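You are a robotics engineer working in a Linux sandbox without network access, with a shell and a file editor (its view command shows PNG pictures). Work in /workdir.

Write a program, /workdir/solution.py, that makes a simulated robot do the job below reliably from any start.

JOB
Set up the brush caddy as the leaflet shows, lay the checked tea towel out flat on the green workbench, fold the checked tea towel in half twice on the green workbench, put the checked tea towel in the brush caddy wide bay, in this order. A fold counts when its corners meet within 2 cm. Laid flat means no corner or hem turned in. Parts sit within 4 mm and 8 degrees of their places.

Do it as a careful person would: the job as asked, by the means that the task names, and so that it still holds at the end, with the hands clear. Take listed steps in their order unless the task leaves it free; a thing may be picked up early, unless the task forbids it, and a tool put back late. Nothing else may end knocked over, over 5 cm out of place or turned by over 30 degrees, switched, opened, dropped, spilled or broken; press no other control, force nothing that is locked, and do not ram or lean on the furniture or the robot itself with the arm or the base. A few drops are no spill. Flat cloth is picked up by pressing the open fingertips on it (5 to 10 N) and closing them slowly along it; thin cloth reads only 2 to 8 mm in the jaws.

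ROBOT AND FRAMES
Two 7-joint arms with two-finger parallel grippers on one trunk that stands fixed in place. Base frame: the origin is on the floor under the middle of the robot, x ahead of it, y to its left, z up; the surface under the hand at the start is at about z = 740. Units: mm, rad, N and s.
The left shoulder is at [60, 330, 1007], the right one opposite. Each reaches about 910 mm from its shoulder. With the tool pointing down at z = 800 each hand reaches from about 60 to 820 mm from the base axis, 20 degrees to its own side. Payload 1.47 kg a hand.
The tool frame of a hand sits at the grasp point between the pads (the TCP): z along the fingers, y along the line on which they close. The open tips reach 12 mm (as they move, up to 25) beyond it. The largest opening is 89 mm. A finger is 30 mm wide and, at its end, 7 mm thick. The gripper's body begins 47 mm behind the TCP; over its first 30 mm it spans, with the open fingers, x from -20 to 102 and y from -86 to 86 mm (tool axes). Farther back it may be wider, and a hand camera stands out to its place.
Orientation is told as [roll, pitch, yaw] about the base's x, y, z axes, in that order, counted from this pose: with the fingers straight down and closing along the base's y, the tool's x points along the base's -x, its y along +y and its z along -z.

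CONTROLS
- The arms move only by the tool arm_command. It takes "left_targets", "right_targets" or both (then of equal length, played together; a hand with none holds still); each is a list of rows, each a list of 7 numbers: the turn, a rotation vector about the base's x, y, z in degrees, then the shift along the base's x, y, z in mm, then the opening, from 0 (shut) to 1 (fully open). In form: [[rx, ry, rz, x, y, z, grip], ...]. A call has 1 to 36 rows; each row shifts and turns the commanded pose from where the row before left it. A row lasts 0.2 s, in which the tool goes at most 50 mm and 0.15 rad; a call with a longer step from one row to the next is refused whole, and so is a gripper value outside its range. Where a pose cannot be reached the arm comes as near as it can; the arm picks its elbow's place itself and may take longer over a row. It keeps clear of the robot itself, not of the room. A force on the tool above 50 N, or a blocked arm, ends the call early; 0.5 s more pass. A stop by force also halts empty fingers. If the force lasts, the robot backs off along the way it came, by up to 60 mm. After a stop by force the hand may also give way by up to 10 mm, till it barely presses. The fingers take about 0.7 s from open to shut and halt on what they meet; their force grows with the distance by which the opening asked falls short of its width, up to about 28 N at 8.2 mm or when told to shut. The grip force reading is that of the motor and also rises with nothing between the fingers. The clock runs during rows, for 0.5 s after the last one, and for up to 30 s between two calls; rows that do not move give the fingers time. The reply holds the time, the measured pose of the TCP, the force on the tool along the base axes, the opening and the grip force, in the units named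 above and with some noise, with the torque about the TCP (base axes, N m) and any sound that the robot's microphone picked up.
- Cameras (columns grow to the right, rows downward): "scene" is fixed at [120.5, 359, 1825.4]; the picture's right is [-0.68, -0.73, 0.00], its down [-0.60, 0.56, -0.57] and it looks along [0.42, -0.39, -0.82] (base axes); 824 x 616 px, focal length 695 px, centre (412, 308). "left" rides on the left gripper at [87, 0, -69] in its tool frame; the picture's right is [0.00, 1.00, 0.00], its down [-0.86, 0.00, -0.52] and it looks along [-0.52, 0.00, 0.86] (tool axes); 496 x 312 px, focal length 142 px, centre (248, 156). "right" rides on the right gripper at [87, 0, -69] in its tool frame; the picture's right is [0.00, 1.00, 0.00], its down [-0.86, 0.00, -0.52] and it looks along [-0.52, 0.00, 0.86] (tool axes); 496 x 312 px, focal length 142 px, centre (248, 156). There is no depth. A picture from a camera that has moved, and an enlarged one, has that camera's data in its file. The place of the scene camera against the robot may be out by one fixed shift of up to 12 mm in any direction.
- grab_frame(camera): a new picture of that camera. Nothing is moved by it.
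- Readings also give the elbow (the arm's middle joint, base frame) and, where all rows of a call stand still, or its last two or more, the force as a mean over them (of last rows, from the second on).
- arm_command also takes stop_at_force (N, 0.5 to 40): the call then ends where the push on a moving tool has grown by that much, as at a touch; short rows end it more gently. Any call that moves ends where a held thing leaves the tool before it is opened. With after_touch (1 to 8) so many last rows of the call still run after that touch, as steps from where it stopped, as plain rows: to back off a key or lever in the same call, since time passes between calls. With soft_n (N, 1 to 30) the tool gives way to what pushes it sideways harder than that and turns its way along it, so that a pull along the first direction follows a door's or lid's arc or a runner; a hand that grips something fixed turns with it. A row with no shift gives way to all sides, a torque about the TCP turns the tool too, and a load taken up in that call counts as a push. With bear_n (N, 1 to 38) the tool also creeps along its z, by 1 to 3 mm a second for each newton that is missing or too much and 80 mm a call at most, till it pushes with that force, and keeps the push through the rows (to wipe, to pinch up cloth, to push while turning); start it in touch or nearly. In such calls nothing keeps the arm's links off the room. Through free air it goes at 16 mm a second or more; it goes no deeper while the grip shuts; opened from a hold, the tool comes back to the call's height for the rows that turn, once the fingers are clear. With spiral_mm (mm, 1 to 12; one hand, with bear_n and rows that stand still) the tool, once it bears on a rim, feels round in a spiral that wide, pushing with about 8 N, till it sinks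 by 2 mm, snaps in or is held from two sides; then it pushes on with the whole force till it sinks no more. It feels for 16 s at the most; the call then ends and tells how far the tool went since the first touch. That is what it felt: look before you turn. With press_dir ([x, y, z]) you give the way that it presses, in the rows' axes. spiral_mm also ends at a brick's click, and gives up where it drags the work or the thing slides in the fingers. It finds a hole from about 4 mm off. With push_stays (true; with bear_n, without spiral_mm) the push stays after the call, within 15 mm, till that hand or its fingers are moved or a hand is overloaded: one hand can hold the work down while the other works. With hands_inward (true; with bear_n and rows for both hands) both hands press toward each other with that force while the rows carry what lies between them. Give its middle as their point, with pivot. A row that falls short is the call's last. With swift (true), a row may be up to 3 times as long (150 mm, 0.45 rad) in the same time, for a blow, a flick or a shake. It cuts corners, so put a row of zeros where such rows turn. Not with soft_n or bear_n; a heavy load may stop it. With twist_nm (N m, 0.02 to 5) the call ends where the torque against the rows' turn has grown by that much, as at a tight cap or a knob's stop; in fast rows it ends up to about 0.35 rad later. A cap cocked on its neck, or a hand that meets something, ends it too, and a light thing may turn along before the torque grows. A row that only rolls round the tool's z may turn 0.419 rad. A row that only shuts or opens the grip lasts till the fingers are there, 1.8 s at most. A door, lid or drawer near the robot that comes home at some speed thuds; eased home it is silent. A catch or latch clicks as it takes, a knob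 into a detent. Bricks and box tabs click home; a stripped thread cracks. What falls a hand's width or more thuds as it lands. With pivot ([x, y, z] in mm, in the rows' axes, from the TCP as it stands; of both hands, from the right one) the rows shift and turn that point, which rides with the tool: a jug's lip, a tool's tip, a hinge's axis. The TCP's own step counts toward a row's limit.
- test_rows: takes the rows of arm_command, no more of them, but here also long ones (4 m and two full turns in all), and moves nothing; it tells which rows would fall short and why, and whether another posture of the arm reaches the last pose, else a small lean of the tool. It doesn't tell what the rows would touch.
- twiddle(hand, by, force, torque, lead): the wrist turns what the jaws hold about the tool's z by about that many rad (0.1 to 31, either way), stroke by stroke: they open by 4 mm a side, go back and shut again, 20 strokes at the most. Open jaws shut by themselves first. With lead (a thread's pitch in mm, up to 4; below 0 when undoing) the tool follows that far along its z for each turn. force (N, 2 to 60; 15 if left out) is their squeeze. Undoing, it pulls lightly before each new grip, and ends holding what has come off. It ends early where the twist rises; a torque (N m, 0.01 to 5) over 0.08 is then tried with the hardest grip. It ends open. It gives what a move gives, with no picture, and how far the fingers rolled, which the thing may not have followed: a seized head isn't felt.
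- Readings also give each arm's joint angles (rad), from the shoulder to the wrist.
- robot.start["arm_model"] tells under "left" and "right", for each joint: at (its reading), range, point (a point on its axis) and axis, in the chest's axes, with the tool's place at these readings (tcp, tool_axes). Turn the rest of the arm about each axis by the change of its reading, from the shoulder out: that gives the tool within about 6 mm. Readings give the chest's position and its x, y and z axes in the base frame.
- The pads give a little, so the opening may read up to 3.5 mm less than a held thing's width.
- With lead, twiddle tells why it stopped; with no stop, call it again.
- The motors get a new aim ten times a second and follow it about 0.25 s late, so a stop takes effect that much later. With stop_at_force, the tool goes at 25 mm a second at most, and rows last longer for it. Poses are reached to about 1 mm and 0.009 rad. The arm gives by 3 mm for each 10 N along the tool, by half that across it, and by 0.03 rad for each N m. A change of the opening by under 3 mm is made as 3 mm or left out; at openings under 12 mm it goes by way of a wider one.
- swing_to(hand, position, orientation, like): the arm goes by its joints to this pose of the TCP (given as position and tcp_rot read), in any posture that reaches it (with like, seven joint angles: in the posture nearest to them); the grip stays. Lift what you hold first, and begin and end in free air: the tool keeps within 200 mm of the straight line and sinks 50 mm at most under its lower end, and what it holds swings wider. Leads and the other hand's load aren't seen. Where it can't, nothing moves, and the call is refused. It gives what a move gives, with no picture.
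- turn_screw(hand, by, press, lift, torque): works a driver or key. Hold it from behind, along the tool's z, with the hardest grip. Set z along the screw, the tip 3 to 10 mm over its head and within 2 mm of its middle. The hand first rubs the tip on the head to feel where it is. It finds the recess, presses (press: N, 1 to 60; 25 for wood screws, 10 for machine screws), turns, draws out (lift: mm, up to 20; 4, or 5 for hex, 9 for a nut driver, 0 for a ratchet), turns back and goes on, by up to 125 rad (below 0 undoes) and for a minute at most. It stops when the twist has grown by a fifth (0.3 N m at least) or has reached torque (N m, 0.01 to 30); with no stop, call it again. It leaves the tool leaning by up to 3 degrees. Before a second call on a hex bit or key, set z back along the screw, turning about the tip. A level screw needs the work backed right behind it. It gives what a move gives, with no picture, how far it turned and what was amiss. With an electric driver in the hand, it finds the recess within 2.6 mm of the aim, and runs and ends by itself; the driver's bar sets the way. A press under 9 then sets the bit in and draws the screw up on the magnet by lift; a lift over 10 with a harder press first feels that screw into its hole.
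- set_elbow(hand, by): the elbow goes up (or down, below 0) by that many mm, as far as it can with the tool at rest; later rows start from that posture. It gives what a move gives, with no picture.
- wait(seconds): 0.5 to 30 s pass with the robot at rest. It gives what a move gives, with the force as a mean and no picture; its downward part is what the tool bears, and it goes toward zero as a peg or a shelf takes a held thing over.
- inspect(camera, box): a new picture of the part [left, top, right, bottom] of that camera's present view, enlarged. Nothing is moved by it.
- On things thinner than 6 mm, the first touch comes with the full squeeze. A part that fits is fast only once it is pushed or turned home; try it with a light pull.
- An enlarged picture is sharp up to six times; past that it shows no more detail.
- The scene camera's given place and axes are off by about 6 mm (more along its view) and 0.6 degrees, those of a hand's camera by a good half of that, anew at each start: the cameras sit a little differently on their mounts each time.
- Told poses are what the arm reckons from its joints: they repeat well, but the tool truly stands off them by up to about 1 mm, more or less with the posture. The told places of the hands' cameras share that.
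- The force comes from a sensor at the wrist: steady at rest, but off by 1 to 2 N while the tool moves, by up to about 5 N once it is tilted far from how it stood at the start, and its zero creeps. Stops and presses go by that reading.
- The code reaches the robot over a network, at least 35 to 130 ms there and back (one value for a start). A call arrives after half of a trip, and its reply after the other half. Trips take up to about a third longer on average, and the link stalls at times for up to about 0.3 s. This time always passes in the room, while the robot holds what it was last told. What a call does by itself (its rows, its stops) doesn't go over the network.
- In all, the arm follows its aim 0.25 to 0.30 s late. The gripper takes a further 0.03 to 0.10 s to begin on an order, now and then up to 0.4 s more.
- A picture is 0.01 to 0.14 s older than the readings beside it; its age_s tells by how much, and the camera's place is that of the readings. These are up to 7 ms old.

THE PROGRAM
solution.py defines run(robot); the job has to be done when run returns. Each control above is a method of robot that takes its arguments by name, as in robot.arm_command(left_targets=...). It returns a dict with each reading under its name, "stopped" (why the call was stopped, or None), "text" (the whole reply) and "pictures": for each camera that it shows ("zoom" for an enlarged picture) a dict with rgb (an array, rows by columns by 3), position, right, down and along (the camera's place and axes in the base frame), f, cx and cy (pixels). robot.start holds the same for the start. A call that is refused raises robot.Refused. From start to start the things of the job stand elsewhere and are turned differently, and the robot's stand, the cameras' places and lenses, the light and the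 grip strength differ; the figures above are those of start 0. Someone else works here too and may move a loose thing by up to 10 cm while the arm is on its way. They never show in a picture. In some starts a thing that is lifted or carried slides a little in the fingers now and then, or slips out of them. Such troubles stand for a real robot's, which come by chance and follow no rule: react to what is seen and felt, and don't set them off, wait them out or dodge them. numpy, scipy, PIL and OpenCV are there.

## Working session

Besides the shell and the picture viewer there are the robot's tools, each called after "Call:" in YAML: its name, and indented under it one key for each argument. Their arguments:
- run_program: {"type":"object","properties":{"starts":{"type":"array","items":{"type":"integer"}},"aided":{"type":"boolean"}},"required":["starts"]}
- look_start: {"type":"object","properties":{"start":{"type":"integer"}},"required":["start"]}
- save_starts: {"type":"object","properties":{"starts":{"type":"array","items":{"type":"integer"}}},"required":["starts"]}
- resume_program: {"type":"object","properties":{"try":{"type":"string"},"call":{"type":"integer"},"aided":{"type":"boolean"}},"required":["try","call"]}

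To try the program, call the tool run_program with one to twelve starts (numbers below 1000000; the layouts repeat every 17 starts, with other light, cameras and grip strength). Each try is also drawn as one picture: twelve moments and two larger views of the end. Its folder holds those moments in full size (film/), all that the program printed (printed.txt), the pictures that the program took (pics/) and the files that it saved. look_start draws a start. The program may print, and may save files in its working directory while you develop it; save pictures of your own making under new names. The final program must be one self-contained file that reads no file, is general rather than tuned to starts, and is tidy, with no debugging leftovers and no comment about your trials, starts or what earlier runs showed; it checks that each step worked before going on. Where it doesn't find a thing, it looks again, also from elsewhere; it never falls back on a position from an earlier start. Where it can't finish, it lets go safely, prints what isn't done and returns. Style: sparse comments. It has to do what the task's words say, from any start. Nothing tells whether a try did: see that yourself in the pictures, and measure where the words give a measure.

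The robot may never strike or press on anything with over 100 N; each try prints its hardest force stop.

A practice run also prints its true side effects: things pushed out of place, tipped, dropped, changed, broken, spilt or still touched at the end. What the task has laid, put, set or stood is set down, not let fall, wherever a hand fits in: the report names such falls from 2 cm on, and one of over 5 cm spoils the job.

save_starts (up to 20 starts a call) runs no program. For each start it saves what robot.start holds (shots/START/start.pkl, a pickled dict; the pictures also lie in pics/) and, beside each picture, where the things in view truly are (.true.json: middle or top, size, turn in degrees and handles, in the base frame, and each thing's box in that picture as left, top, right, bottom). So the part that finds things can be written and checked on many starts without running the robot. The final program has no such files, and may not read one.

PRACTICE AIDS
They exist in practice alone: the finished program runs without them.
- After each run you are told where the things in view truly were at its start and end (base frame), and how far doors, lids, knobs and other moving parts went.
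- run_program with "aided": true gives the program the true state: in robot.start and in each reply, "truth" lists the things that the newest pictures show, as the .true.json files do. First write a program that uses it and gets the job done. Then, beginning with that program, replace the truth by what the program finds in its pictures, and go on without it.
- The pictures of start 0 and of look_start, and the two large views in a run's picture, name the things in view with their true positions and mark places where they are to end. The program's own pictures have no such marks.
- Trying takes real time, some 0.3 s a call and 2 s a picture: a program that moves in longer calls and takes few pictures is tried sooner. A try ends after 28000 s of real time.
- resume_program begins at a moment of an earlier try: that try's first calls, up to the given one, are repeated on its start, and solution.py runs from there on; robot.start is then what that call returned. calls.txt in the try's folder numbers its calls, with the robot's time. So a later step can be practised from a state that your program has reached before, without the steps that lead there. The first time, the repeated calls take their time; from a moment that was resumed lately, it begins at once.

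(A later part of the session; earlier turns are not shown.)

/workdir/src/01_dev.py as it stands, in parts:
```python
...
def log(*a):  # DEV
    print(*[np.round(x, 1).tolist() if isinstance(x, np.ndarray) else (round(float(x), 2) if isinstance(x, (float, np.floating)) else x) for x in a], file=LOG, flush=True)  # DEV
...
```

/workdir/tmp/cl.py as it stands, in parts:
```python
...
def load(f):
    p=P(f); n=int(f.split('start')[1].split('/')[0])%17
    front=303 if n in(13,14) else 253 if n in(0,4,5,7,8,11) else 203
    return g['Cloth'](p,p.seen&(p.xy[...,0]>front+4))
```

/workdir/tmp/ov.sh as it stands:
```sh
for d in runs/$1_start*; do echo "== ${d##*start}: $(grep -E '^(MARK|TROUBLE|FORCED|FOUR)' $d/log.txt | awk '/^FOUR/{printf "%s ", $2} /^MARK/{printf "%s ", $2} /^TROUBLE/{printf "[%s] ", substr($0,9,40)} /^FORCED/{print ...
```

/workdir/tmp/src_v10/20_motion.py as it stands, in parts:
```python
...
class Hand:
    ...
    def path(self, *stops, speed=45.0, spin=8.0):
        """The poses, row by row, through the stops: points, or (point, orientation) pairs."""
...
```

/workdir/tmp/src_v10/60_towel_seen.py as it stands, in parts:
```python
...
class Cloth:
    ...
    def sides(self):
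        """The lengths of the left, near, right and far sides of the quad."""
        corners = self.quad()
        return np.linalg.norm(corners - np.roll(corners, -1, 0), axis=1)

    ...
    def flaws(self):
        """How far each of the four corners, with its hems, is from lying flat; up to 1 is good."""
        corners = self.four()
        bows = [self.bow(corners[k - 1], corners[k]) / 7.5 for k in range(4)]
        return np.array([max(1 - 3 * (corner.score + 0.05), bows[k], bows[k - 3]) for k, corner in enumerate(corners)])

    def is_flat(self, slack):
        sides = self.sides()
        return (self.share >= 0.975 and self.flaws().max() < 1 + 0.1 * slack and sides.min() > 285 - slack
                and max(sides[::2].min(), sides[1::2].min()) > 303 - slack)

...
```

```bash
cd /workdir && for s in 107 114 102 116; do echo == $s; grep -E '^(FOUR|MARK|HEM|TROUBLE|RUB|SITE)' runs/102_start$s/log.txt | cut -c1-170 | awk '/^HEM/{p=1} /^SITE/{print} p{print}' | head -44; done; cat seq.py | head -30
```

```text
== 107
SITE [285.0, -245.0] 700.42
HEM [332.0, -548.3] 0.24 [626.1, -533.2] 0.26 87.06
MARK turn
RUB left [14, 14, 12, 12, 9, 9, 6, 6, 6, 3, 3, 3, 3, 0, 0, 0, 0, 0, 0, 0, 0, 0, 3]
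RUB right [0, 0, 0, 0, 0, 0, 0, 0, 0, 0, 0, 0, 0, 0, 0, 0, 0, 0, 0, 0, 0, 0, 0]
FOUR 0.92 [0.9, 0.7, 0.7, 0.9] turn
HEM [571.3, -545.6] 0.39 [592.7, -293.9] 0.2 4.84
MARK turn
RUB left [0, 0, 0, 0, 0, 0, 0, 0, 0, 0, 0, 0, 0, 0, 0, 0, 0, 0, 0, 0, 0, 0, 0]
RUB right [0, 0, 0, 0, 0, 0, 0, 0, 0, 0, 0, 0, 0, 0, 0, 0, 0, 0, 0, 0, 0, 0, 0]
FOUR 0.91 [1.1, 0.7, 0.6, 1.1] turn
HEM [575.9, -543.8] 0.38 [591.0, -289.6] 0.16 3.39
MARK turn
RUB left [0, 0, 0, 0, 0, 0, 0, 0, 0, 0, 0, 0, 0, 0, 0, 0, 0, 0, 0, 0, 0, 0, 0]
RUB right [0, 0, 0, 0, 0, 0, 0, 0, 0, 0, 0, 0, 0, 0, 0, 0, 0, 0, 0, 0, 0, 0, 0]
FOUR 0.91 [1.3, 0.8, 1.2, 1.3] turn
MARK draw
RUB left [0, 0, 0, 0, 0, 0, 0, 0, 0, 0, 0, 0, 0, 0, 0, 0]
RUB right [0, 0, 0, 0, 0, 0, 0, 0, 0, 0, 0, 0, 0, 0, 0, 0]
FOUR 0.77 [1.4, 3.2, 7.8, 7.8] draw
HEM [398.0, -642.3] 0.14 [599.8, -426.1] 0.2 43.04
MARK turn
RUB left [8, 8, 9, 9, 6, 6, 6, 6, 6, 3, 3, 3, 3, 3, 3, 3, 3, 0, 0, 0, 0, 0, 0]
RUB right [0, 0, 0, 0, 0, 0, 0, 0, 0, 0, 0, 0, 0, 0, 0, 0, 0, 0, 0, 0, 0, 0, 0]
FOUR 0.74 [2.0, 2.4, 7.4, 7.4] turn
HEM [556.0, -562.7] 0.18 [565.3, -299.3] 0.26 2.02
MARK turn
RUB left [0, 0, 0, 0, 0, 0, 0, 0, 0, 0, 0, 0, 0, 0, 0, 0, 0, 0, 0, 0, 0, 0, 0]
RUB right [0, 0, 0, 0, 0, 0, 0, 0, 0, 0, 0, 0, 0, 0, 0, 0, 0, 0, 0, 0, 0, 0, 0]
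FOUR 0.74 [1.9, 2.0, 7.3, 7.3] turn
HEM [565.8, -556.0] 0.24 [565.6, -298.7] 0.24 -0.06
MARK turn
RUB left [0, 0, 0, 0, 0, 0, 0, 0, 0, 0, 0, 0, 0, 0, 0, 0, 0, 0, 0, 0, 0, 0, 0]
RUB right [0, 0, 0, 0, 0, 0, 0, 0, 0, 0, 0, 0, 0, 0, 0, 0, 0, 0, 0, 0, 0, 0, 0]
FOUR 0.74 [2.1, 2.1, 7.3, 7.3] turn
MARK draw
RUB left [0, 0, 0, 0, 0, 0, 0, 0, 0, 0, 0, 0, 0, 0, 0, 0]
RUB right [0, 0, 0, 0, 0, 0, 0, 0, 0, 0, 0, 0, 0, 0, 0, 0]
FOUR 0.66 [1.4, 3.6, 7.6, 7.6] draw
HEM [589.5, -416.8] 0.21 [376.9, -237.5] 0.32 -49.85
MARK turn
RUB left [6, 6, 6, 6, 6, 6, 6, 6, 6, 9, 9, 9, 9, 9, 9, 9, 9, 8, 12, 12, 12, 12, 12]
RUB right [0, 0, 0, 0, 0, 0, 0, 0, 0, 0, 0, 0, 0, 0, 0, 0, 0, 0, 0, 0, 0, 0, 0]
FOUR 0.69 [2.8, 6.9, 6.9, 2.8] turn
== 114
SITE [285.0, -245.0] 682.1
HEM [290.0, -248.8] 0.42 [315.5, -544.8] 0.5 175.07
MARK turn
RUB left [15, 12, 12, 9, 8, 6, 6, 3, 3, 3, 0, 0, 0, 0, 0, 0, 0, 0, 0, 0, 0, 3, 3]
RUB right [0, 0, 0, 0, 0, 0, 0, 0, 0, 0, 0, 0, 0, 0, 0, 0, 0, 0, 0, 0, 0, 0, 0]
FOUR 0.95 [1.5, 1.5, 0.8, 0.4] turn
HEM [315.8, -573.3] 0.44 [603.4, -504.9] 0.48 76.62
MARK turn
RUB left [9, 8, 6, 6, 6, 3, 3, 3, 3, 0, 0, 0, 0, 0, 0, 0, 0, 0, 0, 0, 0, 0, 0]
RUB right [0, 0, 0, 0, 0, 0, 0, 0, 0, 0, 0, 0, 0, 0, 0, 0, 0, 0, 0, 0, 0, 0, 0]
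FOUR 0.88 [1.8, 0.8, 0.8, 1.8] turn
HEM [565.5, -544.5] 0.4 [590.5, -297.7] 0.46 5.81
MARK turn
RUB left [0, 0, 0, 0, 0, 0, 0, 0, 0, 0, 0, 0, 0, 0, 0, 0, 0, 0, 0, 0, 0, 0, 0]
RUB right [0, 0, 0, 0, 0, 0, 0, 0, 0, 0, 0, 0, 0, 0, 0, 0, 0, 0, 0, 0, 0, 0, 0]
FOUR 0.86 [1.8, 0.7, 0.7, 1.8] turn
MARK draw
RUB right [0, 0, 0, 0, 0, 0, 0, 0, 0, 0, 0, 0, 0, 0, 0, 0]
FOUR 0.72 [3.3, 2.2, 3.6, 3.6] fetch
HEM [269.0, -535.0] 0.41 [574.4, -465.9] 0.43 77.24
MARK turn
RUB left [0, 0, 0, 0, 0, 0, 0, 0, 0, 0, 0, 0, 0, 0, 0, 0, 0, 0, 0, 0, 0, 3, 3]
RUB right [0, 0, 0, 0, 0, 0, 0, 0, 0, 0, 0, 0, 0, 0, 0, 0, 0, 0, 0, 0, 0, 0, 0]
FOUR 0.7 [3.1, 3.1, 2.7, 2.9] turn
HEM [527.8, -548.3] 0.34 [546.9, -254.5] 0.42 3.72
MARK rehang
FOUR 0.94 [2.6, 1.1, 1.7, 3.8] rehang
MARK far
FOUR 0.99 [0.4, 0.6, 0.8, 0.8] far
MARK fold1
MARK spin
RUB left [3, 3, 3, 0, 0, 0, 0, 0, 0, 0, 0, 0, 0, 0, 0, 0, 0, 0, 0, 0, 3, 3, 6]
RUB right [0, 0, 0, 0, 0, 0, 0, 0, 0, 0, 0, 0, 0, 0, 0, 0, 0, 0, 0, 0, 0, 0, 0]
MARK fold2
TROUBLE the corners of the second fold do not meet
FOUR 0.27 [1.0, 1.8, 2.0, 1.3] fold
MARK pull
FOUR 0.42 [2.5, 3.8, 3.8, 3.8] draw
MARK tri
MARK open
FOUR 0.85 [3.8, 1.6, 0.9, 1.4] unfurl
TROUBLE the towel does not lie flat
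== 102
SITE [285.0, -245.0] 676.48
HEM [306.0, -486.1] 0.32 [610.2, -526.3] 0.38 97.52
MARK turn
RUB left [12, 12, 9, 8, 6, 6, 3, 3, 3, 0, 0, 0, 0, 0, 0, 0, 0, 0, 0, 0, 0, 3, 3]
RUB right [0, 0, 0, 0, 0, 0, 0, 0, 0, 0, 0, 0, 0, 0, 0, 0, 0, 0, 0, 0, 0, 0, 0]
FOUR 0.92 [2.0, 3.8, 0.7, 0.6] turn
HEM [559.0, -545.9] 0.29 [579.5, -252.3] 0.37 3.98
MARK rehang
FOUR 0.88 [3.8, 0.8, 0.6, 1.3] rehang
MARK far
FOUR 0.92 [1.0, 0.8, 0.6, 1.0] far
MARK near
FOUR 0.95 [0.3, 0.3, 0.3, 0.3] near
MARK near
FOUR 0.95 [0.3, 0.3, 0.3, 0.3] near
MARK far
FOUR 0.93 [0.9, 0.3, 0.5, 0.9] far
HEM [314.5, -248.6] 0.35 [338.7, -563.6] 0.37 175.6
MARK turn
RUB left [18, 18, 14, 12, 12, 9, 9, 6, 6, 3, 3, 3, 3, 0, 0, 0, 0, 0, 0, 0, 3, 3, 3]
RUB right [0, 0, 0, 0, 0, 0, 0, 0, 0, 0, 0, 0, 0, 0, 0, 0, 0, 0, 0, 0, 0, 0, 0]
FOUR 0.79 [1.6, 1.3, 1.3, 1.6] turn
HEM [285.2, -518.4] 0.37 [601.1, -501.0] 0.33 86.85
MARK turn
RUB left [12, 9, 9, 6, 6, 6, 3, 3, 3, 0, 0, 0, 0, 0, 0, 0, 0, 0, 0, 0, 0, 0, 3]
RUB right [0, 0, 0, 0, 0, 0, 0, 0, 0, 0, 0, 0, 0, 0, 0, 0, 0, 0, 0, 0, 0, 0, 0]
FOUR 0.81 [2.2, 1.5, 1.5, 2.2] turn
HEM [537.9, -544.0] 0.42 [584.1, -293.4] 0.36 10.43
MARK turn
RUB left [0, 0, 0, 0, 0, 0, 0, 0, 0, 0, 0, 0, 0, 0, 0, 0, 0, 0, 0, 0, 0, 0, 0]
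RUB right [0, 0, 0, 0, 0, 0, 0, 0, 0, 0, 0, 0, 0, 0, 0, 0, 0, 0, 0, 0, 0, 0, 0]
FOUR 0.83 [2.4, 1.1, 0.7, 2.4] turn
MARK draw
RUB right [0, 0, 0, 0, 0, 0, 0, 0, 0, 0, 0, 0, 0, 0, 0, 0]
FOUR 0.71 [4.3, 4.3, 1.5, 2.0] fetch
HEM [277.5, -558.4] 0.12 [566.3, -493.3] 0.34 77.31
MARK turn
RUB left [9, 9, 6, 6, 6, 3, 3, 3, 3, 0, 0, 0, 0, 0, 0, 0, 0, 0, 0, 0, 0, 0, 3]
RUB right [0, 0, 0, 0, 0, 0, 0, 0, 0, 0, 0, 0, 0, 0, 0, 0, 0, 0, 0, 0, 0, 0, 0]
FOUR 0.71 [2.4, 3.8, 2.6, 1.4] turn
HEM [535.3, -552.1] 0.21 [561.5, -279.5] 0.27 5.49
MARK rehang
FOUR 0.83 [1.2, 0.7, 0.4, 2.3] rehang
MARK far
== 116
SITE [325.0, -245.0] 741.91
HEM [375.9, -541.2] 0.2 [669.4, -567.8] 0.37 95.17
MARK turn
RUB left [29, 27, 24, 21, 18, 18, 14, 11, 12, 9, 9, 6, 6, 3, 3, 3, 3, 3, 3, 3, 3, 3, 3]
RUB right [0, 0, 0, 0, 0, 0, 0, 0, 0, 0, 0, 0, 0, 0, 0, 0, 0, 0, 0, 0, 0, 0, 0]
FOUR 0.85 [0.4, 0.2, 0.2, 0.4] turn
HEM [577.8, -549.6] 0.37 [593.1, -258.4] 0.31 3.01
MARK turn
RUB left [0, 0, 0, 0, 0, 0, 0, 0, 0, 0, 0, 0, 0, 0, 0, 0, 0, 0, 0, 0, 0, 0, 0]
RUB right [0, 0, 0, 0, 0, 0, 0, 0, 0, 0, 0, 0, 0, 0, 0, 0, 0, 0, 0, 0, 0, 0, 0]
FOUR 0.81 [0.5, 0.5, 0.2, 0.3] turn
HEM [565.3, -546.0] 0.34 [566.1, -250.5] 0.33 0.16
MARK rehang
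FOUR 0.86 [3.8, 1.3, 0.8, 1.6] rehang
MARK far
FOUR 0.92 [3.8, 0.4, 0.5, 1.4] far
MARK near
FOUR 0.99 [3.8, 1.0, 0.3, 0.9] near
HEM [353.7, -203.6] 0.41 [334.2, -500.4] 0.48 -176.24
MARK turn
RUB left [6, 6, 3, 3, 3, 0, 0, 0, 0, 0, 0, 0, 0, 0, 3, 3, 3, 3, 6, 6, 9, 9, 9]
RUB right [0, 0, 0, 0, 0, 0, 0, 0, 0, 0, 0, 0, 0, 0, 0, 0, 0, 0, 0, 0, 0, 0, 0]
FOUR 0.87 [0.4, 1.0, 1.0, 1.6] turn
HEM [601.3, -266.0] 0.33 [314.6, -219.6] 0.49 -80.8
MARK turn
RUB left [0, 0, 0, 0, 0, 0, 0, 0, 0, 0, 0, 0, 0, 0, 0, 0, 0, 0, 3, 3, 3, 6, 6]
RUB right [0, 0, 0, 0, 0, 0, 0, 0, 0, 0, 0, 0, 0, 0, 0, 0, 0, 0, 0, 0, 0, 0, 0]
FOUR 0.83 [0.6, 0.3, 0.4, 0.6] turn
HEM [572.0, -534.7] 0.41 [566.1, -237.8] 0.48 -1.15
MARK rehang
FOUR 0.83 [3.8, 0.7, 0.8, 0.8] rehang
MARK far
FOUR 0.85 [2.3, 1.4, 1.1, 2.2] far
MARK near
FOUR 0.88 [2.4, 2.1, 1.0, 2.4] near
MARK far
FOUR 0.87 [2.7, 2.2, 1.1, 2.7] far
MARK near
FOUR 0.89 [2.4, 1.3, 1.2, 2.4] near
HEM [346.5, -255.5] 0.37 [366.0, -551.4] 0.22 176.24
MARK turn
RUB left [24, 21, 18, 14, 15, 12, 12, 9, 6, 6, 6, 3, 3, 3, 3, 0, 0, 0, 0, 0, 3, 3, 3]
RUB right [0, 0, 0, 0, 0, 0, 0, 0, 0, 0, 0, 0, 0, 0, 0, 0, 0, 0, 0, 0, 0, 0, 0]
FOUR 0.82 [2.5, 2.5, 1.2, 1.0] turn
import sys,glob,cv2,numpy as np
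"""seq.py run 'start:from-to ...' size"""
rows=[]; S=int(sys.argv[3]) if len(sys.argv)>3 else 330
for spec in sys.argv[2].split():
    s,r=spec.split(':'); a,b=map(int,r.split('-')); ims=[]
    for k in range(a,b+1):
        im=cv2.imread(f'runs/{sys.argv[1]}_start{s}/top{k:02d}.png')
        if im is None: continue
        im=im[-450:,:450]; c=np.zeros((450,450,3),np.uint8); c[-im.shape[0]:,:im.shape[1]]=im; ims.append(cv2.resize(c,(S,S),interpolation=cv2.INTER_AREA))
    if not ims: continue
    cv2.putText(ims[0],s+':'+str(a),(2,16),0,.6,(255,255,255),2); rows.append(ims)
N=max(map(len,rows))
cv2.imwrite('tmp/m.png',np.vstack([np.hstack(r+[r[0]*0]*(N-len(r))) for r in rows]))
```

```bash
cd /workdir && bash tmp/ov.sh 102 700 | grep -v HEIGHTS | tail -n +58 | cut -c1-420; cat tmp/f7.py; ls -la --time-style=full-iso runs/102_start110 | head -30
```

```text
SAY fold2 [169.0, 154.0] [157.0, 154.0, 170.0, 147.0] 0.27 [8, 12, 5, 5, 12, 15] [2, 2, 3, 5]
JUDGE 3.53 9.6 -3.04 -3.0
SAY before [169.0, 154.0] [158.0, 154.0, 170.0, 147.0] 0.27 [8, 12, 5, 5, 12, 15] [2, 2, 3, 5]
SAY stowed [161.0, 157.0] [144.0, 154.0, 154.0, 153.0] 0.24 [13, 23, 18, 10, 18, 21] [12, 9, 9, 19]
BAY [-94.6, -96.5] [73.6, 65.6] 0.25
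== 112: 0.22 draw 0.36 draw 0.46 tri open 0.35 draw 0.37 tri open 0.81 far 0.85 near 0.99 far 1.0 fold1 spin fold2 [the corners of the second fold do not me] 0.27 pull 0.34 tri 0.32 pull 0.38 tri open 0.83 far 0.86 near 0.91 turn 0.86 turn 0.88 rehang 0.86 far 0.93 near 0.96 far 0.97 [the towel does not lie flat] 
SAY flat [328.0, 297.0] [292.0, 315.0, 295.0, 316.0] 0.99 [290, 435, 315, 310, 420, 294] [8, 16, 5, 1]
SAY fold1 [323.0, 153.0] [149.0, 322.0, 149.0, 316.0] 0.5 [28, 319, 318, 307, 306, 8] [1, 21, 10, 2]
SAY fold2 [176.0, 161.0] [144.0, 156.0, 184.0, 149.0] 0.26 [30, 32, 32, 26, 26, 2] [3, 20, 1, 2]
JUDGE 4.06 22.12 -18.2 -2.33
== 114: 0.19 draw 0.33 tri open 0.9 far 0.96 near 1.0 fold1 spin fold2 FORCED 0.26 pull 0.37 tri open 0.86 far 0.91 near 0.93 far 0.93 near 0.95 turn 0.95 turn 0.88 turn 0.86 draw 0.72 turn 0.7 rehang 0.94 far 0.99 fold1 spin fold2 [the corners of the second fold do not me] 0.27 pull 0.42 tri open 0.85 [the towel does not lie flat] 
SAY flat [319.0, 296.0] [292.0, 319.0, 293.0, 316.0] 0.99 [294, 428, 310, 316, 430, 293] [1, 1, 3, 1]
SAY fold1 [321.0, 152.0] [148.0, 319.0, 148.0, 318.0] 0.51 [2, 317, 314, 316, 313, 5] [1, 3, 12, 9]
SAY fold2 [163.0, 156.0] [157.0, 156.0, 164.0, 148.0] 0.26 [7, 10, 10, 7, 5, 3] [3, 6, 1, 3]
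JUDGE 4.74 2.74 -4.56 -2.65
SAY flat [320.0, 298.0] [293.0, 310.0, 295.0, 320.0] 0.98 [291, 426, 314, 307, 426, 295] [7, 1, 2, 4]
SAY fold1 [321.0, 152.0] [148.0, 318.0, 152.0, 317.0] 0.5 [7, 316, 316, 310, 310, 8] [1, 4, 9, 1]
SAY fold2 [167.0, 158.0] [157.0, 159.0, 170.0, 147.0] 0.27 [16, 9, 7, 15, 15, 5] [7, 11, 1, 5]
JUDGE 7.63 9.28 -3.77 -4.87
== 115: 0.19 draw 0.22 draw 0.33 tri open 0.94 far 1.0 fold1 spin fold2 [the corners of the second fold do not me] 0.28 pull 0.59 tri open 0.87 far 0.93 near 0.98 far 1.0 fold1 spin fold2 [the corners of the second fold do not me] 0.27 pull 0.46 tri open 0.91 far 0.93 near 0.99 fold1 spin fold2 [the corners of the second fold do not me] 0.28 [the towel does not lie flat] 
SAY flat [321.0, 297.0] [291.0, 310.0, 298.0, 321.0] 0.98 [291, 433, 315, 308, 422, 294] [1, 1, 1, 1]
SAY fold1 [325.0, 151.0] [148.0, 323.0, 150.0, 319.0] 0.52 [16, 323, 319, 309, 305, 5] [1, 1, 3, 1]
SAY fold2 [170.0, 166.0] [164.0, 165.0, 170.0, 148.0] 0.28 [18, 15, 16, 17, 25, 8] [1, 1, 1, 1]
JUDGE 13.92 7.54 1.02 -3.33
SAY flat [315.0, 304.0] [313.0, 296.0, 311.0, 300.0] 0.98 [293, 430, 311, 309, 424, 295] [1, 1, 3, 1]
SAY fold1 [302.0, 161.0] [159.0, 301.0, 159.0, 299.0] 0.49 [293, 297, 6, 4, 293, 297] [6, 3, 1, 4]
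SAY fold2 [165.0, 164.0] [142.0, 167.0, 168.0, 158.0] 0.26 [10, 12, 24, 18, 29, 14] [7, 6, 3, 10]
JUDGE 4.22 16.53 -9.7 -4.73
SAY flat [323.0, 298.0] [293.0, 319.0, 286.0, 318.0] 0.98 [293, 429, 315, 307, 424, 291] [1, 1, 1, 1]
SAY fold1 [323.0, 153.0] [150.0, 322.0, 150.0, 319.0] 0.51 [4, 318, 313, 315, 310, 7] [5, 3, 2, 4]
SAY fold2 [180.0, 160.0] [156.0, 158.0, 186.0, 152.0] 0.28 [7, 38, 10, 33, 4, 29] [1, 5, 6, 5]
JUDGE 6.62 23.34 -6.56 -0.19
== 116: 0.2 draw 0.3 draw 0.5 tri open 0.78 far 0.85 near 0.97 far 0.97 far 0.97 far 0.97 turn 0.85 turn 0.81 rehang 0.86 far 0.92 near 0.99 turn 0.87 turn 0.83 rehang 0.83 far 0.85 near 0.88 far 0.87 near 0.89 turn 0.82 turn 0.78 rehang 0.8 far 0.82 near 0.86 far 0.92 near 0.93 turn 0.78 turn 0.73 [the towel does not lie flat] 
== 118: 0.19 draw 0.32 tri open 0.36 draw 0.43 tri open 0.35 draw 0.41 tri open 0.38 draw 0.42 tri open 0.75 far 0.81 near 0.99 fold1 spin fold2 restore stow 
SAY flat [321.0, 296.0] [291.0, 319.0, 293.0, 311.0] 0.99 [291, 432, 310, 312, 424, 295] [2, 9, 6, 2]
SAY fold1 [323.0, 151.0] [147.0, 320.0, 148.0, 318.0] 0.5 [10, 318, 313, 310, 305, 9] [7, 13, 8, 1]
SAY fold2 [165.0, 156.0] [147.0, 154.0, 168.0, 148.0] 0.25 [26, 18, 12, 27, 27, 7] [10, 26, 1, 2]
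JUDGE 3.0 5.86 -15.08 -3.57
SAY before [166.0, 155.0] [147.0, 154.0, 168.0, 148.0] 0.25 [26, 18, 12, 27, 27, 7] [10, 26, 1, 2]
SAY stowed [155.0, 145.0] [132.0, 153.0, 130.0, 151.0] 0.22 [18, 15, 10, 27, 22, 6] [22, 29, 9, 15]
BAY [-91.1, -78.9] [71.8, 73.0] 0.22
import sys,glob,re,ast,numpy as np
def C(l): return np.array(ast.literal_eval(re.search(r'(\[\[.*?\]\])',l).group(1)),float)
for r in sys.argv[1:]:
 for d in sorted(glob.glob('runs/%s_*'%r)):
    L=[l.rstrip('\n') for l in open(d+'/log.txt') if not l.startswith('   .')]
    for i,l in enumerate(L):
        if l.startswith('SAY flat'):
            tw=[x for x in L[:i] if x.startswith('TOWEL')]
            if not tw: continue
            c=C(tw[-1]); o=np.argsort(c[:,0]); near=o[:2][np.argsort(-c[o[:2],1])]; far=o[2:][np.argsort(-c[o[2:],1])]
            P=[]; res=None
            for k in range(i+1,len(L)):
                x=L[k]
                if x.startswith('PINCH'):
                    m=re.match(r'PINCH (\w+) (\[.*?\]) (\S+) (\S+) (\S+) (\S+)',x); p=np.array(ast.literal_eval(m.group(2))); s=0 if m.group(1)=='left' else 1
                    ax=c[far[s],:2]-c[near[s],:2]; P.append('%s%+.0f/%s'%(m.group(1)[0],(p[:2]-(c[far[s],:2]+c[near[s],:2])/2-[.5,0])@ax/np.linalg.norm(ax),m.group(5)))
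                if x.startswith('SAY fold1'): e=C([y for y in L[:k] if y.startswith('TOWEL')][-1]); res=[(e[near[s]]-e[far[s]]).astype(int).tolist() for s in (0,1)]; break
                if x.startswith('TROUBLE'): res=x; break
            print(d[5:],'len %d'%np.linalg.norm(c[far[0]]-c[near[0]]),P,res)
total 20040
drwxr-xr-x   4 agent agent    4096 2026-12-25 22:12:19.082047538 +0000 .
drwxr-xr-x 272 agent agent   12288 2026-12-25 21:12:10.278611499 +0000 ..
-rw-r--r--   1 agent agent   22786 1970-01-01 00:00:00.000000000 +0000 calls.txt
drwxr-xr-x   2 agent agent    4096 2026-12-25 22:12:18.846047528 +0000 film
-rw-r--r--   1 agent agent 1396304 1970-01-01 00:00:00.000000000 +0000 film.png
-rw-r--r--   1 agent agent  123866 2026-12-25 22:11:02.231510577 +0000 log.txt
-rw-r--r--   1 agent agent   28889 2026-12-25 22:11:00.038044204 +0000 notes.pkl
drwxr-xr-x   2 agent agent   20480 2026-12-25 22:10:59.527521393 +0000 pics
-rw-r--r--   1 agent agent     370 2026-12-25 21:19:16.315475604 +0000 plan01.json
-rw-r--r--   1 agent agent  280621 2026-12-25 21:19:16.313913294 +0000 plan01.png
-rw-r--r--   1 agent agent     375 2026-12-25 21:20:17.297719622 +0000 plan02.json
-rw-r--r--   1 agent agent  289288 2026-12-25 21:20:17.293915866 +0000 plan02.png
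-rw-r--r--   1 agent agent     374 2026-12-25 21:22:32.671917799 +0000 plan03.json
-rw-r--r--   1 agent agent  268282 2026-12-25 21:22:32.669921576 +0000 plan03.png
-rw-r--r--   1 agent agent     375 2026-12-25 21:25:05.658991294 +0000 plan04.json
-rw-r--r--   1 agent agent  351484 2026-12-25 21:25:05.657928029 +0000 plan04.png
-rw-r--r--   1 agent agent     374 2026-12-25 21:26:00.583328239 +0000 plan05.json
-rw-r--r--   1 agent agent  352943 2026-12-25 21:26:00.581930345 +0000 plan05.png
-rw-r--r--   1 agent agent     374 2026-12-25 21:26:03.704126531 +0000 plan06.json
-rw-r--r--   1 agent agent  254394 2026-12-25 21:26:03.701930477 +0000 plan06.png
-rw-r--r--   1 agent agent     376 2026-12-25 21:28:05.586872378 +0000 plan07.json
-rw-r--r--   1 agent agent  294333 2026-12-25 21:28:05.585935618 +0000 plan07.png
-rw-r--r--   1 agent agent     375 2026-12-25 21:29:11.620520429 +0000 plan08.json
-rw-r--r--   1 agent agent  312228 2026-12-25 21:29:11.617938403 +0000 plan08.png
-rw-r--r--   1 agent agent     376 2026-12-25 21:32:05.959467996 +0000 plan09.json
-rw-r--r--   1 agent agent  280451 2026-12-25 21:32:05.957945756 +0000 plan09.png
-rw-r--r--   1 agent agent     376 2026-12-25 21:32:10.990407695 +0000 plan10.json
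-rw-r--r--   1 agent agent  281326 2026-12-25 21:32:10.988308913 +0000 plan10.png
-rw-r--r--   1 agent agent     375 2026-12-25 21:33:55.881326228 +0000 plan11.json
```

```bash
cd /workdir && cat > tmp/j1.py <<'E'
import glob,re,ast,numpy as np
rows=[]
for d in sorted(glob.glob('runs/*_start*')):
    try: L=[l.rstrip() for l in open(d+'/log.txt',errors='ignore') if l.startswith(('SAY','JUDGE'))]
    except Exception: continue
    f1=None
    for i,l in enumerate(L):
        if l.startswith('SAY fold1'): f1=l
        if l.startswith('SAY fold2') and f1:
            a=[ast.literal_eval(x) for x in re.findall(r'\[[^\[\]]*\]',l)]; b=[ast.literal_eval(x) for x in re.findall(r'\[[^\[\]]*\]',f1)]
            if len(a)<4 or len(b)<4: continue
            st=[x for x in L[i+1:i+5] if x.startswith('SAY stowed')]
            bay=max([ast.literal_eval(x) for x in re.findall(r'\[[^\[\]]*\]',st[0])][2]) if st else None
            (left,near,right,far),(length,width)=a[1],b[0]
            rows.append((int(d[5:8]),d[14:],max(a[2]),near-width,right-length/2,left-length/2,far-width,a[0],sorted(b[2])[:2],width,a[3],bay))
rows=[r for r in rows if r[0]>=88]
for r in sorted(rows,key=lambda r:r[2]):
    print(r[0],r[1],'D',r[2],'near %+.0f right %+.0f left %+.0f far %+.0f'%r[3:7],'H %.1f'%np.hypot(r[3],r[4]+2),[int(x) for x in r[7]],'f1',r[8],int(r[9]),'z',r[10],'bay',r[11])
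E
python3 tmp/j1.py; for s in 116 110; do python3 - <<E
import os,re,glob
d='runs/102_start$s'
fs=sorted(glob.glob(d+'/plan*.json')); t0=os.path.getmtime(fs[0])
print([int(os.path.getmtime(f)-t0) for f in fs][::3])
print([l.split()[-1] for l in open(d+'/log.txt') if l.startswith('MARK')][::3])
E
done; grep -m3 MARK runs/102_start116/log.txt
```

```text
102 114 D 10 near +4 right +4 left -4 far -4 H 6.8 [163, 156] f1 [2, 5] 152 z [3, 6, 1, 3] bay None
88 73 D 11 near +2 right +7 left -5 far -4 H 9.2 [167, 153] f1 [6, 10] 151 z [7, 7, 1, 5] bay 13
89 97 D 11 near +0 right +3 left +0 far -5 H 5.0 [163, 153] f1 [2, 6] 152 z [7, 8, 1, 1] bay 13
89 87 D 12 near +1 right +2 left -0 far -7 H 3.6 [164, 154] f1 [6, 6] 162 z [2, 3, 8, 1] bay 27
102 104 D 14 near +0 right -1 left -8 far -3 H 1.0 [161, 154] f1 [3, 5] 152 z [1, 3, 4, 12] bay 17
88 69 D 15 near -1 right +10 left -5 far -6 H 12.0 [162, 158] f1 [5, 9] 161 z [4, 3, 4, 8] bay 12
88 74 D 15 near +8 right +8 left -4 far -6 H 13.2 [166, 160] f1 [1, 4] 152 z [5, 6, 3, 3] bay 13
102 103 D 15 near +3 right +6 left -4 far -3 H 8.5 [168, 156] f1 [4, 5] 151 z [12, 10, 1, 1] bay None
102 110 D 15 near +4 right +10 left -4 far -3 H 12.2 [169, 154] f1 [2, 5] 150 z [2, 2, 3, 5] bay 23
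102 107 D 16 near +0 right +11 left -8 far +1 H 13.0 [170, 153] f1 [4, 6] 150 z [6, 7, 4, 1] bay None
102 114 D 16 near +7 right +10 left -4 far -5 H 13.5 [167, 158] f1 [7, 8] 152 z [7, 11, 1, 5] bay None
102 104 D 17 near +5 right +8 left -5 far -4 H 11.2 [169, 157] f1 [9, 12] 151 z [6, 12, 1, 4] bay None
102 110 D 17 near +5 right +8 left -4 far -7 H 10.7 [167, 155] f1 [8, 12] 151 z [7, 7, 1, 7] bay None
88 79 D 18 near +11 right +4 left -2 far -8 H 12.8 [164, 159] f1 [4, 4] 151 z [8, 7, 2, 1] bay 21
89 93 D 18 near +10 right +2 left -4 far -10 H 10.8 [163, 159] f1 [2, 6] 151 z [9, 4, 3, 4] bay 12
102 106 D 18 near +15 right -0 left -6 far -3 H 15.1 [163, 160] f1 [2, 2] 151 z [5, 7, 1, 2] bay None
89 100 D 19 near +6 right +8 left -17 far -2 H 11.7 [163, 155] f1 [7, 21] 150 z [8, 3, 1, 1] bay 30
89 92 D 20 near +8 right +9 left -15 far -13 H 13.6 [165, 156] f1 [5, 18] 162 z [4, 5, 3, 18] bay 27
102 102 D 20 near +12 right +2 left -10 far -3 H 12.6 [162, 162] f1 [9, 13] 152 z [3, 15, 1, 4] bay None
102 106 D 20 near +4 right +10 left +0 far -7 H 13.1 [170, 153] f1 [4, 5] 151 z [10, 9, 1, 6] bay 23
88 71 D 21 near +1 right +6 left -3 far -4 H 8.1 [166, 154] f1 [3, 4] 152 z [3, 5, 1, 1] bay 15
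89 87 D 25 near +9 right +14 left -8 far -3 H 17.9 [170, 162] f1 [4, 5] 154 z [9, 8, 1, 5] bay None
102 115 D 25 near +14 right +8 left +2 far -3 H 16.9 [170, 166] f1 [5, 16] 151 z [1, 1, 1, 1] bay None
102 118 D 27 near +3 right +6 left -14 far -3 H 9.0 [165, 156] f1 [9, 10] 151 z [10, 26, 1, 2] bay 27
88 83 D 28 near -4 right +8 left -3 far -6 H 10.8 [160, 157] f1 [9, 29] 163 z [12, 10, 1, 27] bay 37
102 115 D 29 near +6 right +17 left -9 far -3 H 19.9 [165, 164] f1 [4, 6] 161 z [7, 6, 3, 10] bay None
102 112 D 32 near +3 right +22 left -18 far -4 H 24.7 [176, 161] f1 [8, 28] 153 z [3, 20, 1, 2] bay None
89 89 D 35 near +16 right +17 left -7 far -3 H 24.8 [173, 164] f1 [4, 6] 151 z [6, 1, 1, 1] bay None
89 95 D 38 near +1 right +24 left -9 far -12 H 26.0 [177, 155] f1 [4, 5] 151 z [1, 1, 3, 6] bay None
102 115 D 38 near +5 right +24 left -6 far -1 H 27.0 [180, 160] f1 [4, 7] 153 z [1, 5, 6, 5] bay None
102 109 D 39 near +8 right +19 left -5 far -7 H 22.5 [182, 158] f1 [11, 22] 151 z [12, 2, 1, 1] bay None
89 94 D 42 near +10 right +12 left -18 far -6 H 17.2 [170, 160] f1 [4, 4] 153 z [1, 3, 1, 13] bay None
89 85 D 43 near +20 right +16 left -27 far -10 H 26.9 [182, 163] f1 [19, 24] 161 z [9, 1, 5, 1] bay None
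88 68 D 46 near +26 right +9 left +4 far -6 H 28.2 [177, 172] f1 [5, 6] 152 z [4, 1, 6, 1] bay None
89 101 D 58 near -18 right +26 left -10 far +4 H 33.3 [170, 161] f1 [4, 10] 161 z [11, 1, 1, 8] bay None
102 109 D 116 near +48 right +22 left +28 far -20 H 53.9 [201, 191] f1 [4, 16] 162 z [10, 2, 5, 11] bay None
88 78 D 200 near +83 right -14 left +52 far -6 H 83.9 [240, 175] f1 [4, 22] 152 z [10, 20, 2, 2] bay None
[0, 217, 487, 652, 945, 1108, 1382, 1540, 1839, 1974, 2111]
['draw', 'open', 'far', 'turn', 'far', 'turn', 'near', 'turn', 'far', 'near']
[0, 349, 529, 774, 1215, 1730, 2157, 2480, 2579, 2925]
['draw', 'far', 'fold2', 'pull', 'tri', 'pull', 'far', 'fold1', 'restore']
MARK draw
MARK draw
MARK tri
```

```bash
cd /workdir && grep -E '^(FOUR|MARK|TOP|note)' runs/102_start116/log.txt | head -30 | cut -c1-100; ls runs/102_start116/top* | wc -l; python3 seq.py 102 "116:4-9 116:11-16 116:18-23 102:16-21" 300
```

```text
FOUR 0.2 [3.8, 4.4, 4.4, 3.8] heap
MARK draw
FOUR 0.3 [0.9, 0.5, 4.7, 4.7] fetch
MARK draw
FOUR 0.5 [7.9, 3.8, 5.6, 7.9] draw
MARK tri
MARK open
FOUR 0.78 [5.9, 5.9, 1.9, 0.7] unfurl
MARK far
FOUR 0.85 [3.5, 3.5, 0.8, 0.6] far
MARK near
FOUR 0.97 [1.5, 1.2, 0.6, 1.5] near
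MARK far
FOUR 0.97 [0.8, 0.8, 0.6, 0.8] far
MARK far
FOUR 0.97 [0.5, 0.4, 0.4, 0.5] far
MARK far
FOUR 0.97 [0.5, 0.4, 0.4, 0.5] far
MARK turn
FOUR 0.85 [0.4, 0.2, 0.2, 0.4] turn
MARK turn
FOUR 0.81 [0.5, 0.5, 0.2, 0.3] turn
MARK rehang
FOUR 0.86 [3.8, 1.3, 0.8, 1.6] rehang
MARK far
FOUR 0.92 [3.8, 0.4, 0.5, 1.4] far
MARK near
FOUR 0.99 [3.8, 1.0, 0.3, 0.9] near
MARK turn
FOUR 0.87 [0.4, 1.0, 1.0, 1.6] turn
31
```

View /workdir/tmp/m.png

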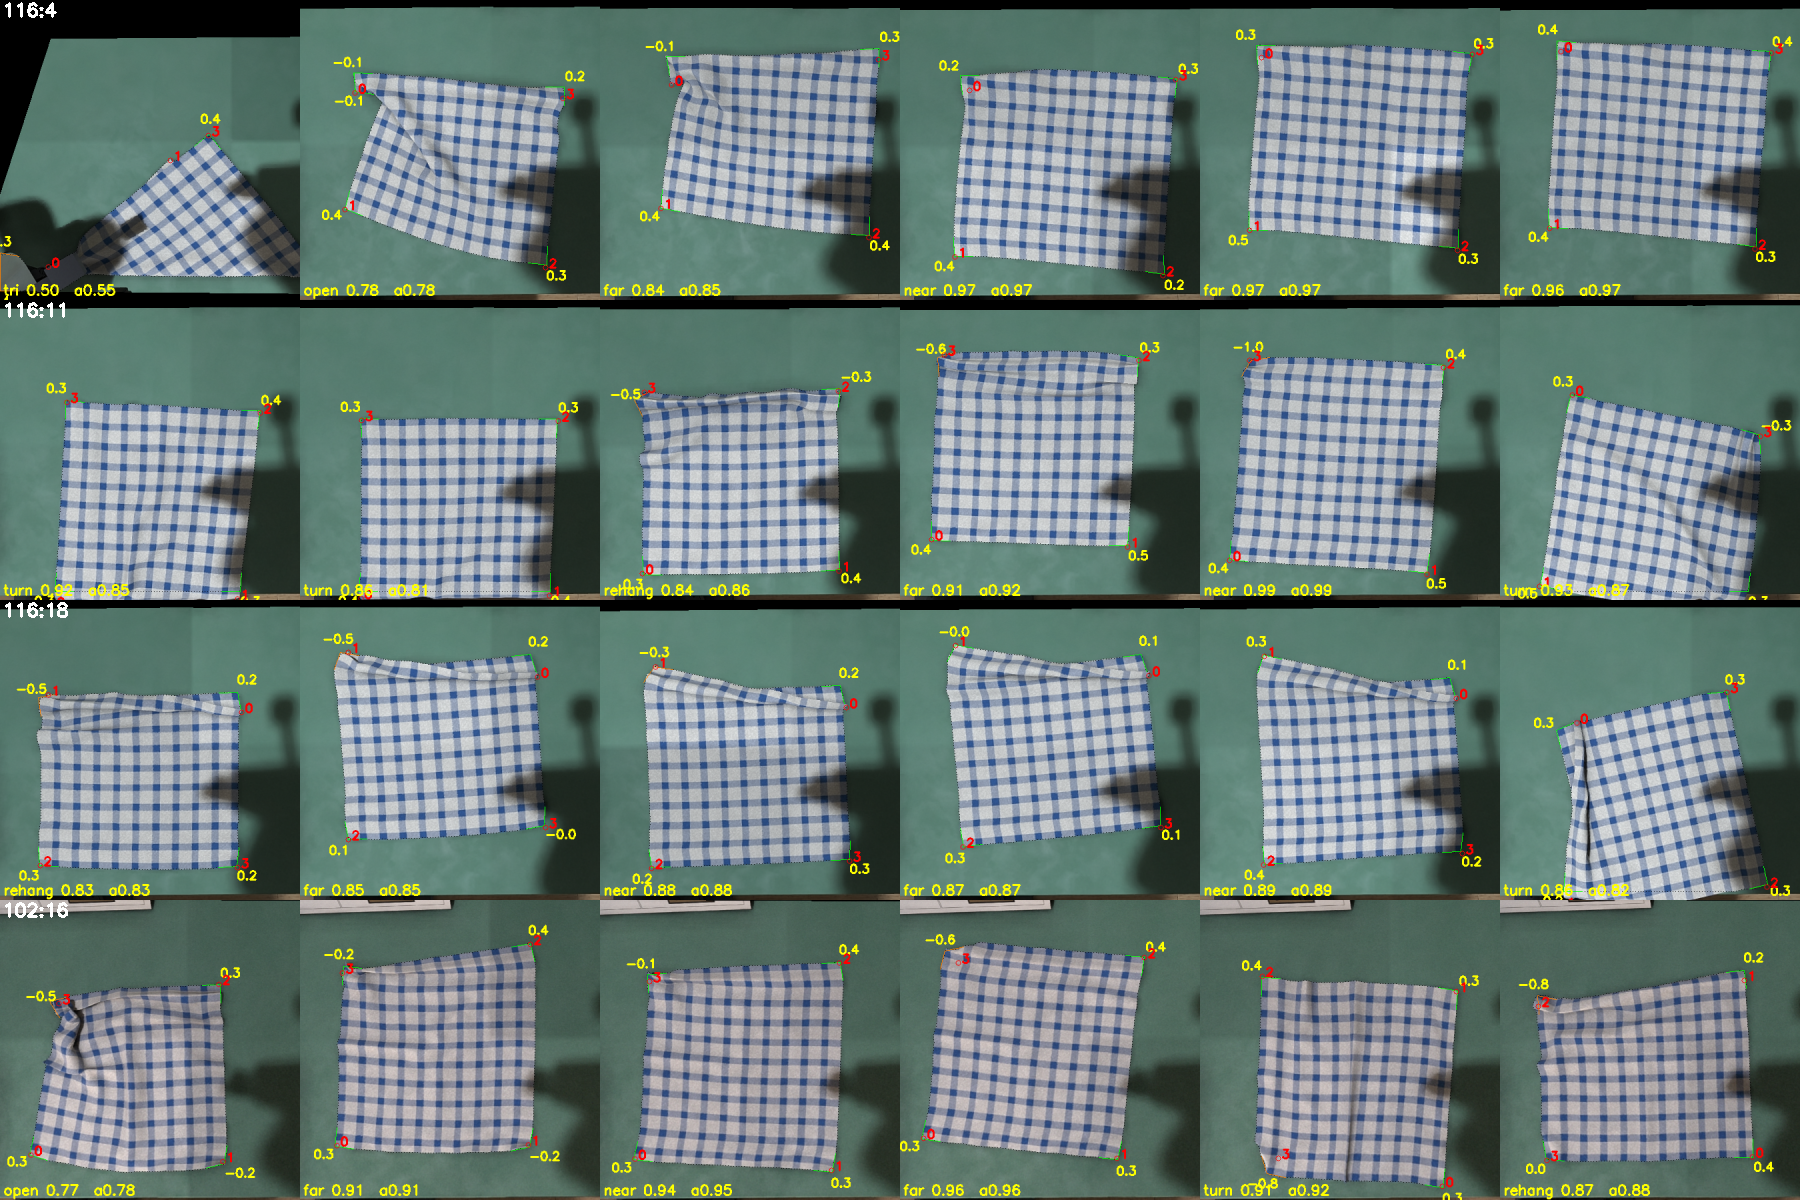

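```bash
cd /workdir && cat tmp/cl.py; cat > tmp/j2.py <<'E'
import sys,glob,re,ast; sys.path.insert(0,'tmp')
import numpy as np
from cl import *
for d in sorted(glob.glob('runs/102_start*')):
    for f in sorted(glob.glob(d+'/plan*.json')):
        try: c=load(f)
        except Exception as e: continue
        if c.found and 0.945<c.share<1.1 and c.flaws().max()<1.6 and not c.is_flat(0):
            print(f[9:],'%.3f'%c.share,c.flaws().round(1),c.sides().round())
E
timeout 280 python3 tmp/j2.py; grep -E '^(TOWEL|SMOOTH|FOUR)' runs/102_start116/log.txt | sed -n 14,34p | cut -c1-200
```

```text
import sys; sys.path.insert(0,'/workdir')
import devlib,json,glob,cv2,numpy as np
g=devlib.source()
class P(g['Plan']):
    def __init__(s,f):
        s.rgb=np.float32(cv2.imread(f.replace('json','png'))[...,::-1]); d=json.load(open(f)); s.origin=np.array(d['origin']); s.d=d
        s.xy=s.origin-np.stack(np.mgrid[:s.rgb.shape[0],:s.rgb.shape[1]],-1); s.seen=s.rgb.sum(-1)>0
def load(f):
    p=P(f); n=int(f.split('start')[1].split('/')[0])%17
    front=303 if n in(13,14) else 253 if n in(0,4,5,7,8,11) else 203
    return g['Cloth'](p,p.seen&(p.xy[...,0]>front+4))
start102/plan09.json 0.981 [0.6 0.4 1.4 1.4] [292. 316. 290. 313.]
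start102/plan18.json 0.947 [1.1 0.9 0.9 0.9] [286. 298. 314. 291.]
start102/plan23.json 0.947 [0.3 0.3 0.3 0.3] [276. 318. 279. 316.]
start102/plan24.json 0.950 [0.3 0.3 0.3 0.3] [275. 317. 281. 318.]
start103/plan08.json 0.996 [0.4 0.3 1.5 1.5] [290. 315. 295. 319.]
start104/plan09.json 0.971 [1.3 0.6 1.  1.3] [285. 319. 287. 310.]
start104/plan11.json 0.990 [0.5 0.3 1.1 1.1] [290. 312. 297. 314.]
start104/plan27.json 0.969 [1.4 0.7 0.4 1.4] [277. 320. 292. 312.]
start106/plan19.json 0.947 [0.9 0.9 0.8 0.7] [298. 286. 297. 306.]
start106/plan27.json 1.001 [1.3 0.5 0.3 1.3] [295. 319. 291. 317.]
start106/plan29.json 0.998 [0.4 0.4 1.3 1.3] [292. 318. 295. 314.]
start109/plan18.json 0.983 [0.7 0.6 1.3 1.3] [290. 314. 291. 315.]
start109/plan20.json 0.982 [0.7 0.6 1.2 1.2] [289. 314. 291. 315.]
start109/plan22.json 0.983 [0.7 0.7 1.3 1.3] [290. 314. 291. 315.]
start109/plan31.json 0.959 [0.9 0.6 1.  1.5] [306. 297. 304. 289.]
start109/plan32.json 0.964 [0.7 0.7 0.4 0.5] [309. 290. 305. 294.]
start109/plan33.json 0.965 [0.5 0.5 0.4 0.5] [311. 289. 304. 295.]
start112/plan12.json 1.001 [0.6 0.6 0.9 1.2] [294. 314. 294. 317.]
start112/plan29.json 0.971 [0.7 0.7 0.8 0.8] [302. 293. 310. 297.]
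start114/plan05.json 0.959 [0.9 0.7 0.5 0.9] [284. 312. 284. 317.]
start114/plan07.json 0.999 [0.7 0.7 0.5 1.2] [292. 320. 293. 316.]
start114/plan19.json 0.948 [1.5 1.5 0.8 0.4] [298. 318. 298. 276.]
start114/plan26.json 0.993 [0.4 0.5 1.3 1.3] [292. 309. 296. 320.]
start115/plan16.json 0.982 [0.8 0.5 0.5 0.8] [299. 299. 313. 300.]
start115/plan28.json 0.994 [1.  0.5 1.2 1.2] [292. 318. 286. 321.]
start116/plan07.json 0.973 [1.5 1.2 0.6 1.5] [275. 318. 300. 313.]
start116/plan08.json 0.971 [0.8 0.8 0.6 0.8] [275. 317. 298. 313.]
start116/plan09.json 0.969 [0.5 0.4 0.4 0.5] [276. 314. 296. 317.]
start116/plan10.json 0.973 [0.5 0.4 0.4 0.5] [275. 315. 298. 316.]
SMOOTH False [431.4, -251.4] [365.4, -238.2] 0.38
SMOOTH False [389.9, -564.0] [333.5, -558.4] 0.39
TOWEL [[608, -264, 741], [358, -242, 741], [330, -554, 743], [624, -573, 741]] 0.97 761.0 [251.0, 313.0, 295.0, 309.0]
FOUR 0.97 [1.5, 1.2, 0.6, 1.5] near
SMOOTH True [629.5, -250.0] [660.0, -253.5] 0.17
SMOOTH True [625.3, -575.1] [648.2, -577.0] 0.26
TOWEL [[657, -252, 741], [398, -234, 741], [368, -546, 743], [662, -568, 741]] 0.97 757.0 [260.0, 313.0, 295.0, 316.0]
FOUR 0.97 [0.8, 0.8, 0.6, 0.8] far
SMOOTH True [675.3, -244.4] [675.3, -247.4] 0.31
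SMOOTH True [663.4, -567.5] [663.4, -569.4] 0.31
TOWEL [[666, -251, 741], [401, -234, 741], [370, -542, 743], [664, -567, 741]] 0.96 756.0 [266.0, 310.0, 295.0, 316.0]
FOUR 0.97 [0.5, 0.4, 0.4, 0.5] far
SMOOTH True [681.9, -245.5] [681.9, -248.6] 0.35
SMOOTH True [665.9, -566.0] [665.9, -568.6] 0.38
TOWEL [[672, -252, 741], [407, -231, 741], [373, -540, 743], [667, -568, 741]] 0.97 756.0 [266.0, 311.0, 295.0, 316.0]
FOUR 0.97 [0.5, 0.4, 0.4, 0.5] far
TOWEL [[284, -240, 724], [295, -516, 709], [574, -550, 744], [590, -260, 741]] 0.92 754.0 [277.0, 283.0, 290.0, 307.0]
FOUR 0.85 [0.4, 0.2, 0.2, 0.4] turn
TOWEL [[296, -251, 696], [300, -534, 702], [562, -547, 744], [563, -252, 741]] 0.86 750.0 [283.0, 266.0, 295.0, 271.0]
FOUR 0.81 [0.5, 0.5, 0.2, 0.3] turn
TOWEL [[333, -223, 741], [337, -518, 741], [607, -517, 742], [605, -226, 741]] 0.84 765.0 [295.0, 270.0, 291.0, 272.0]
```

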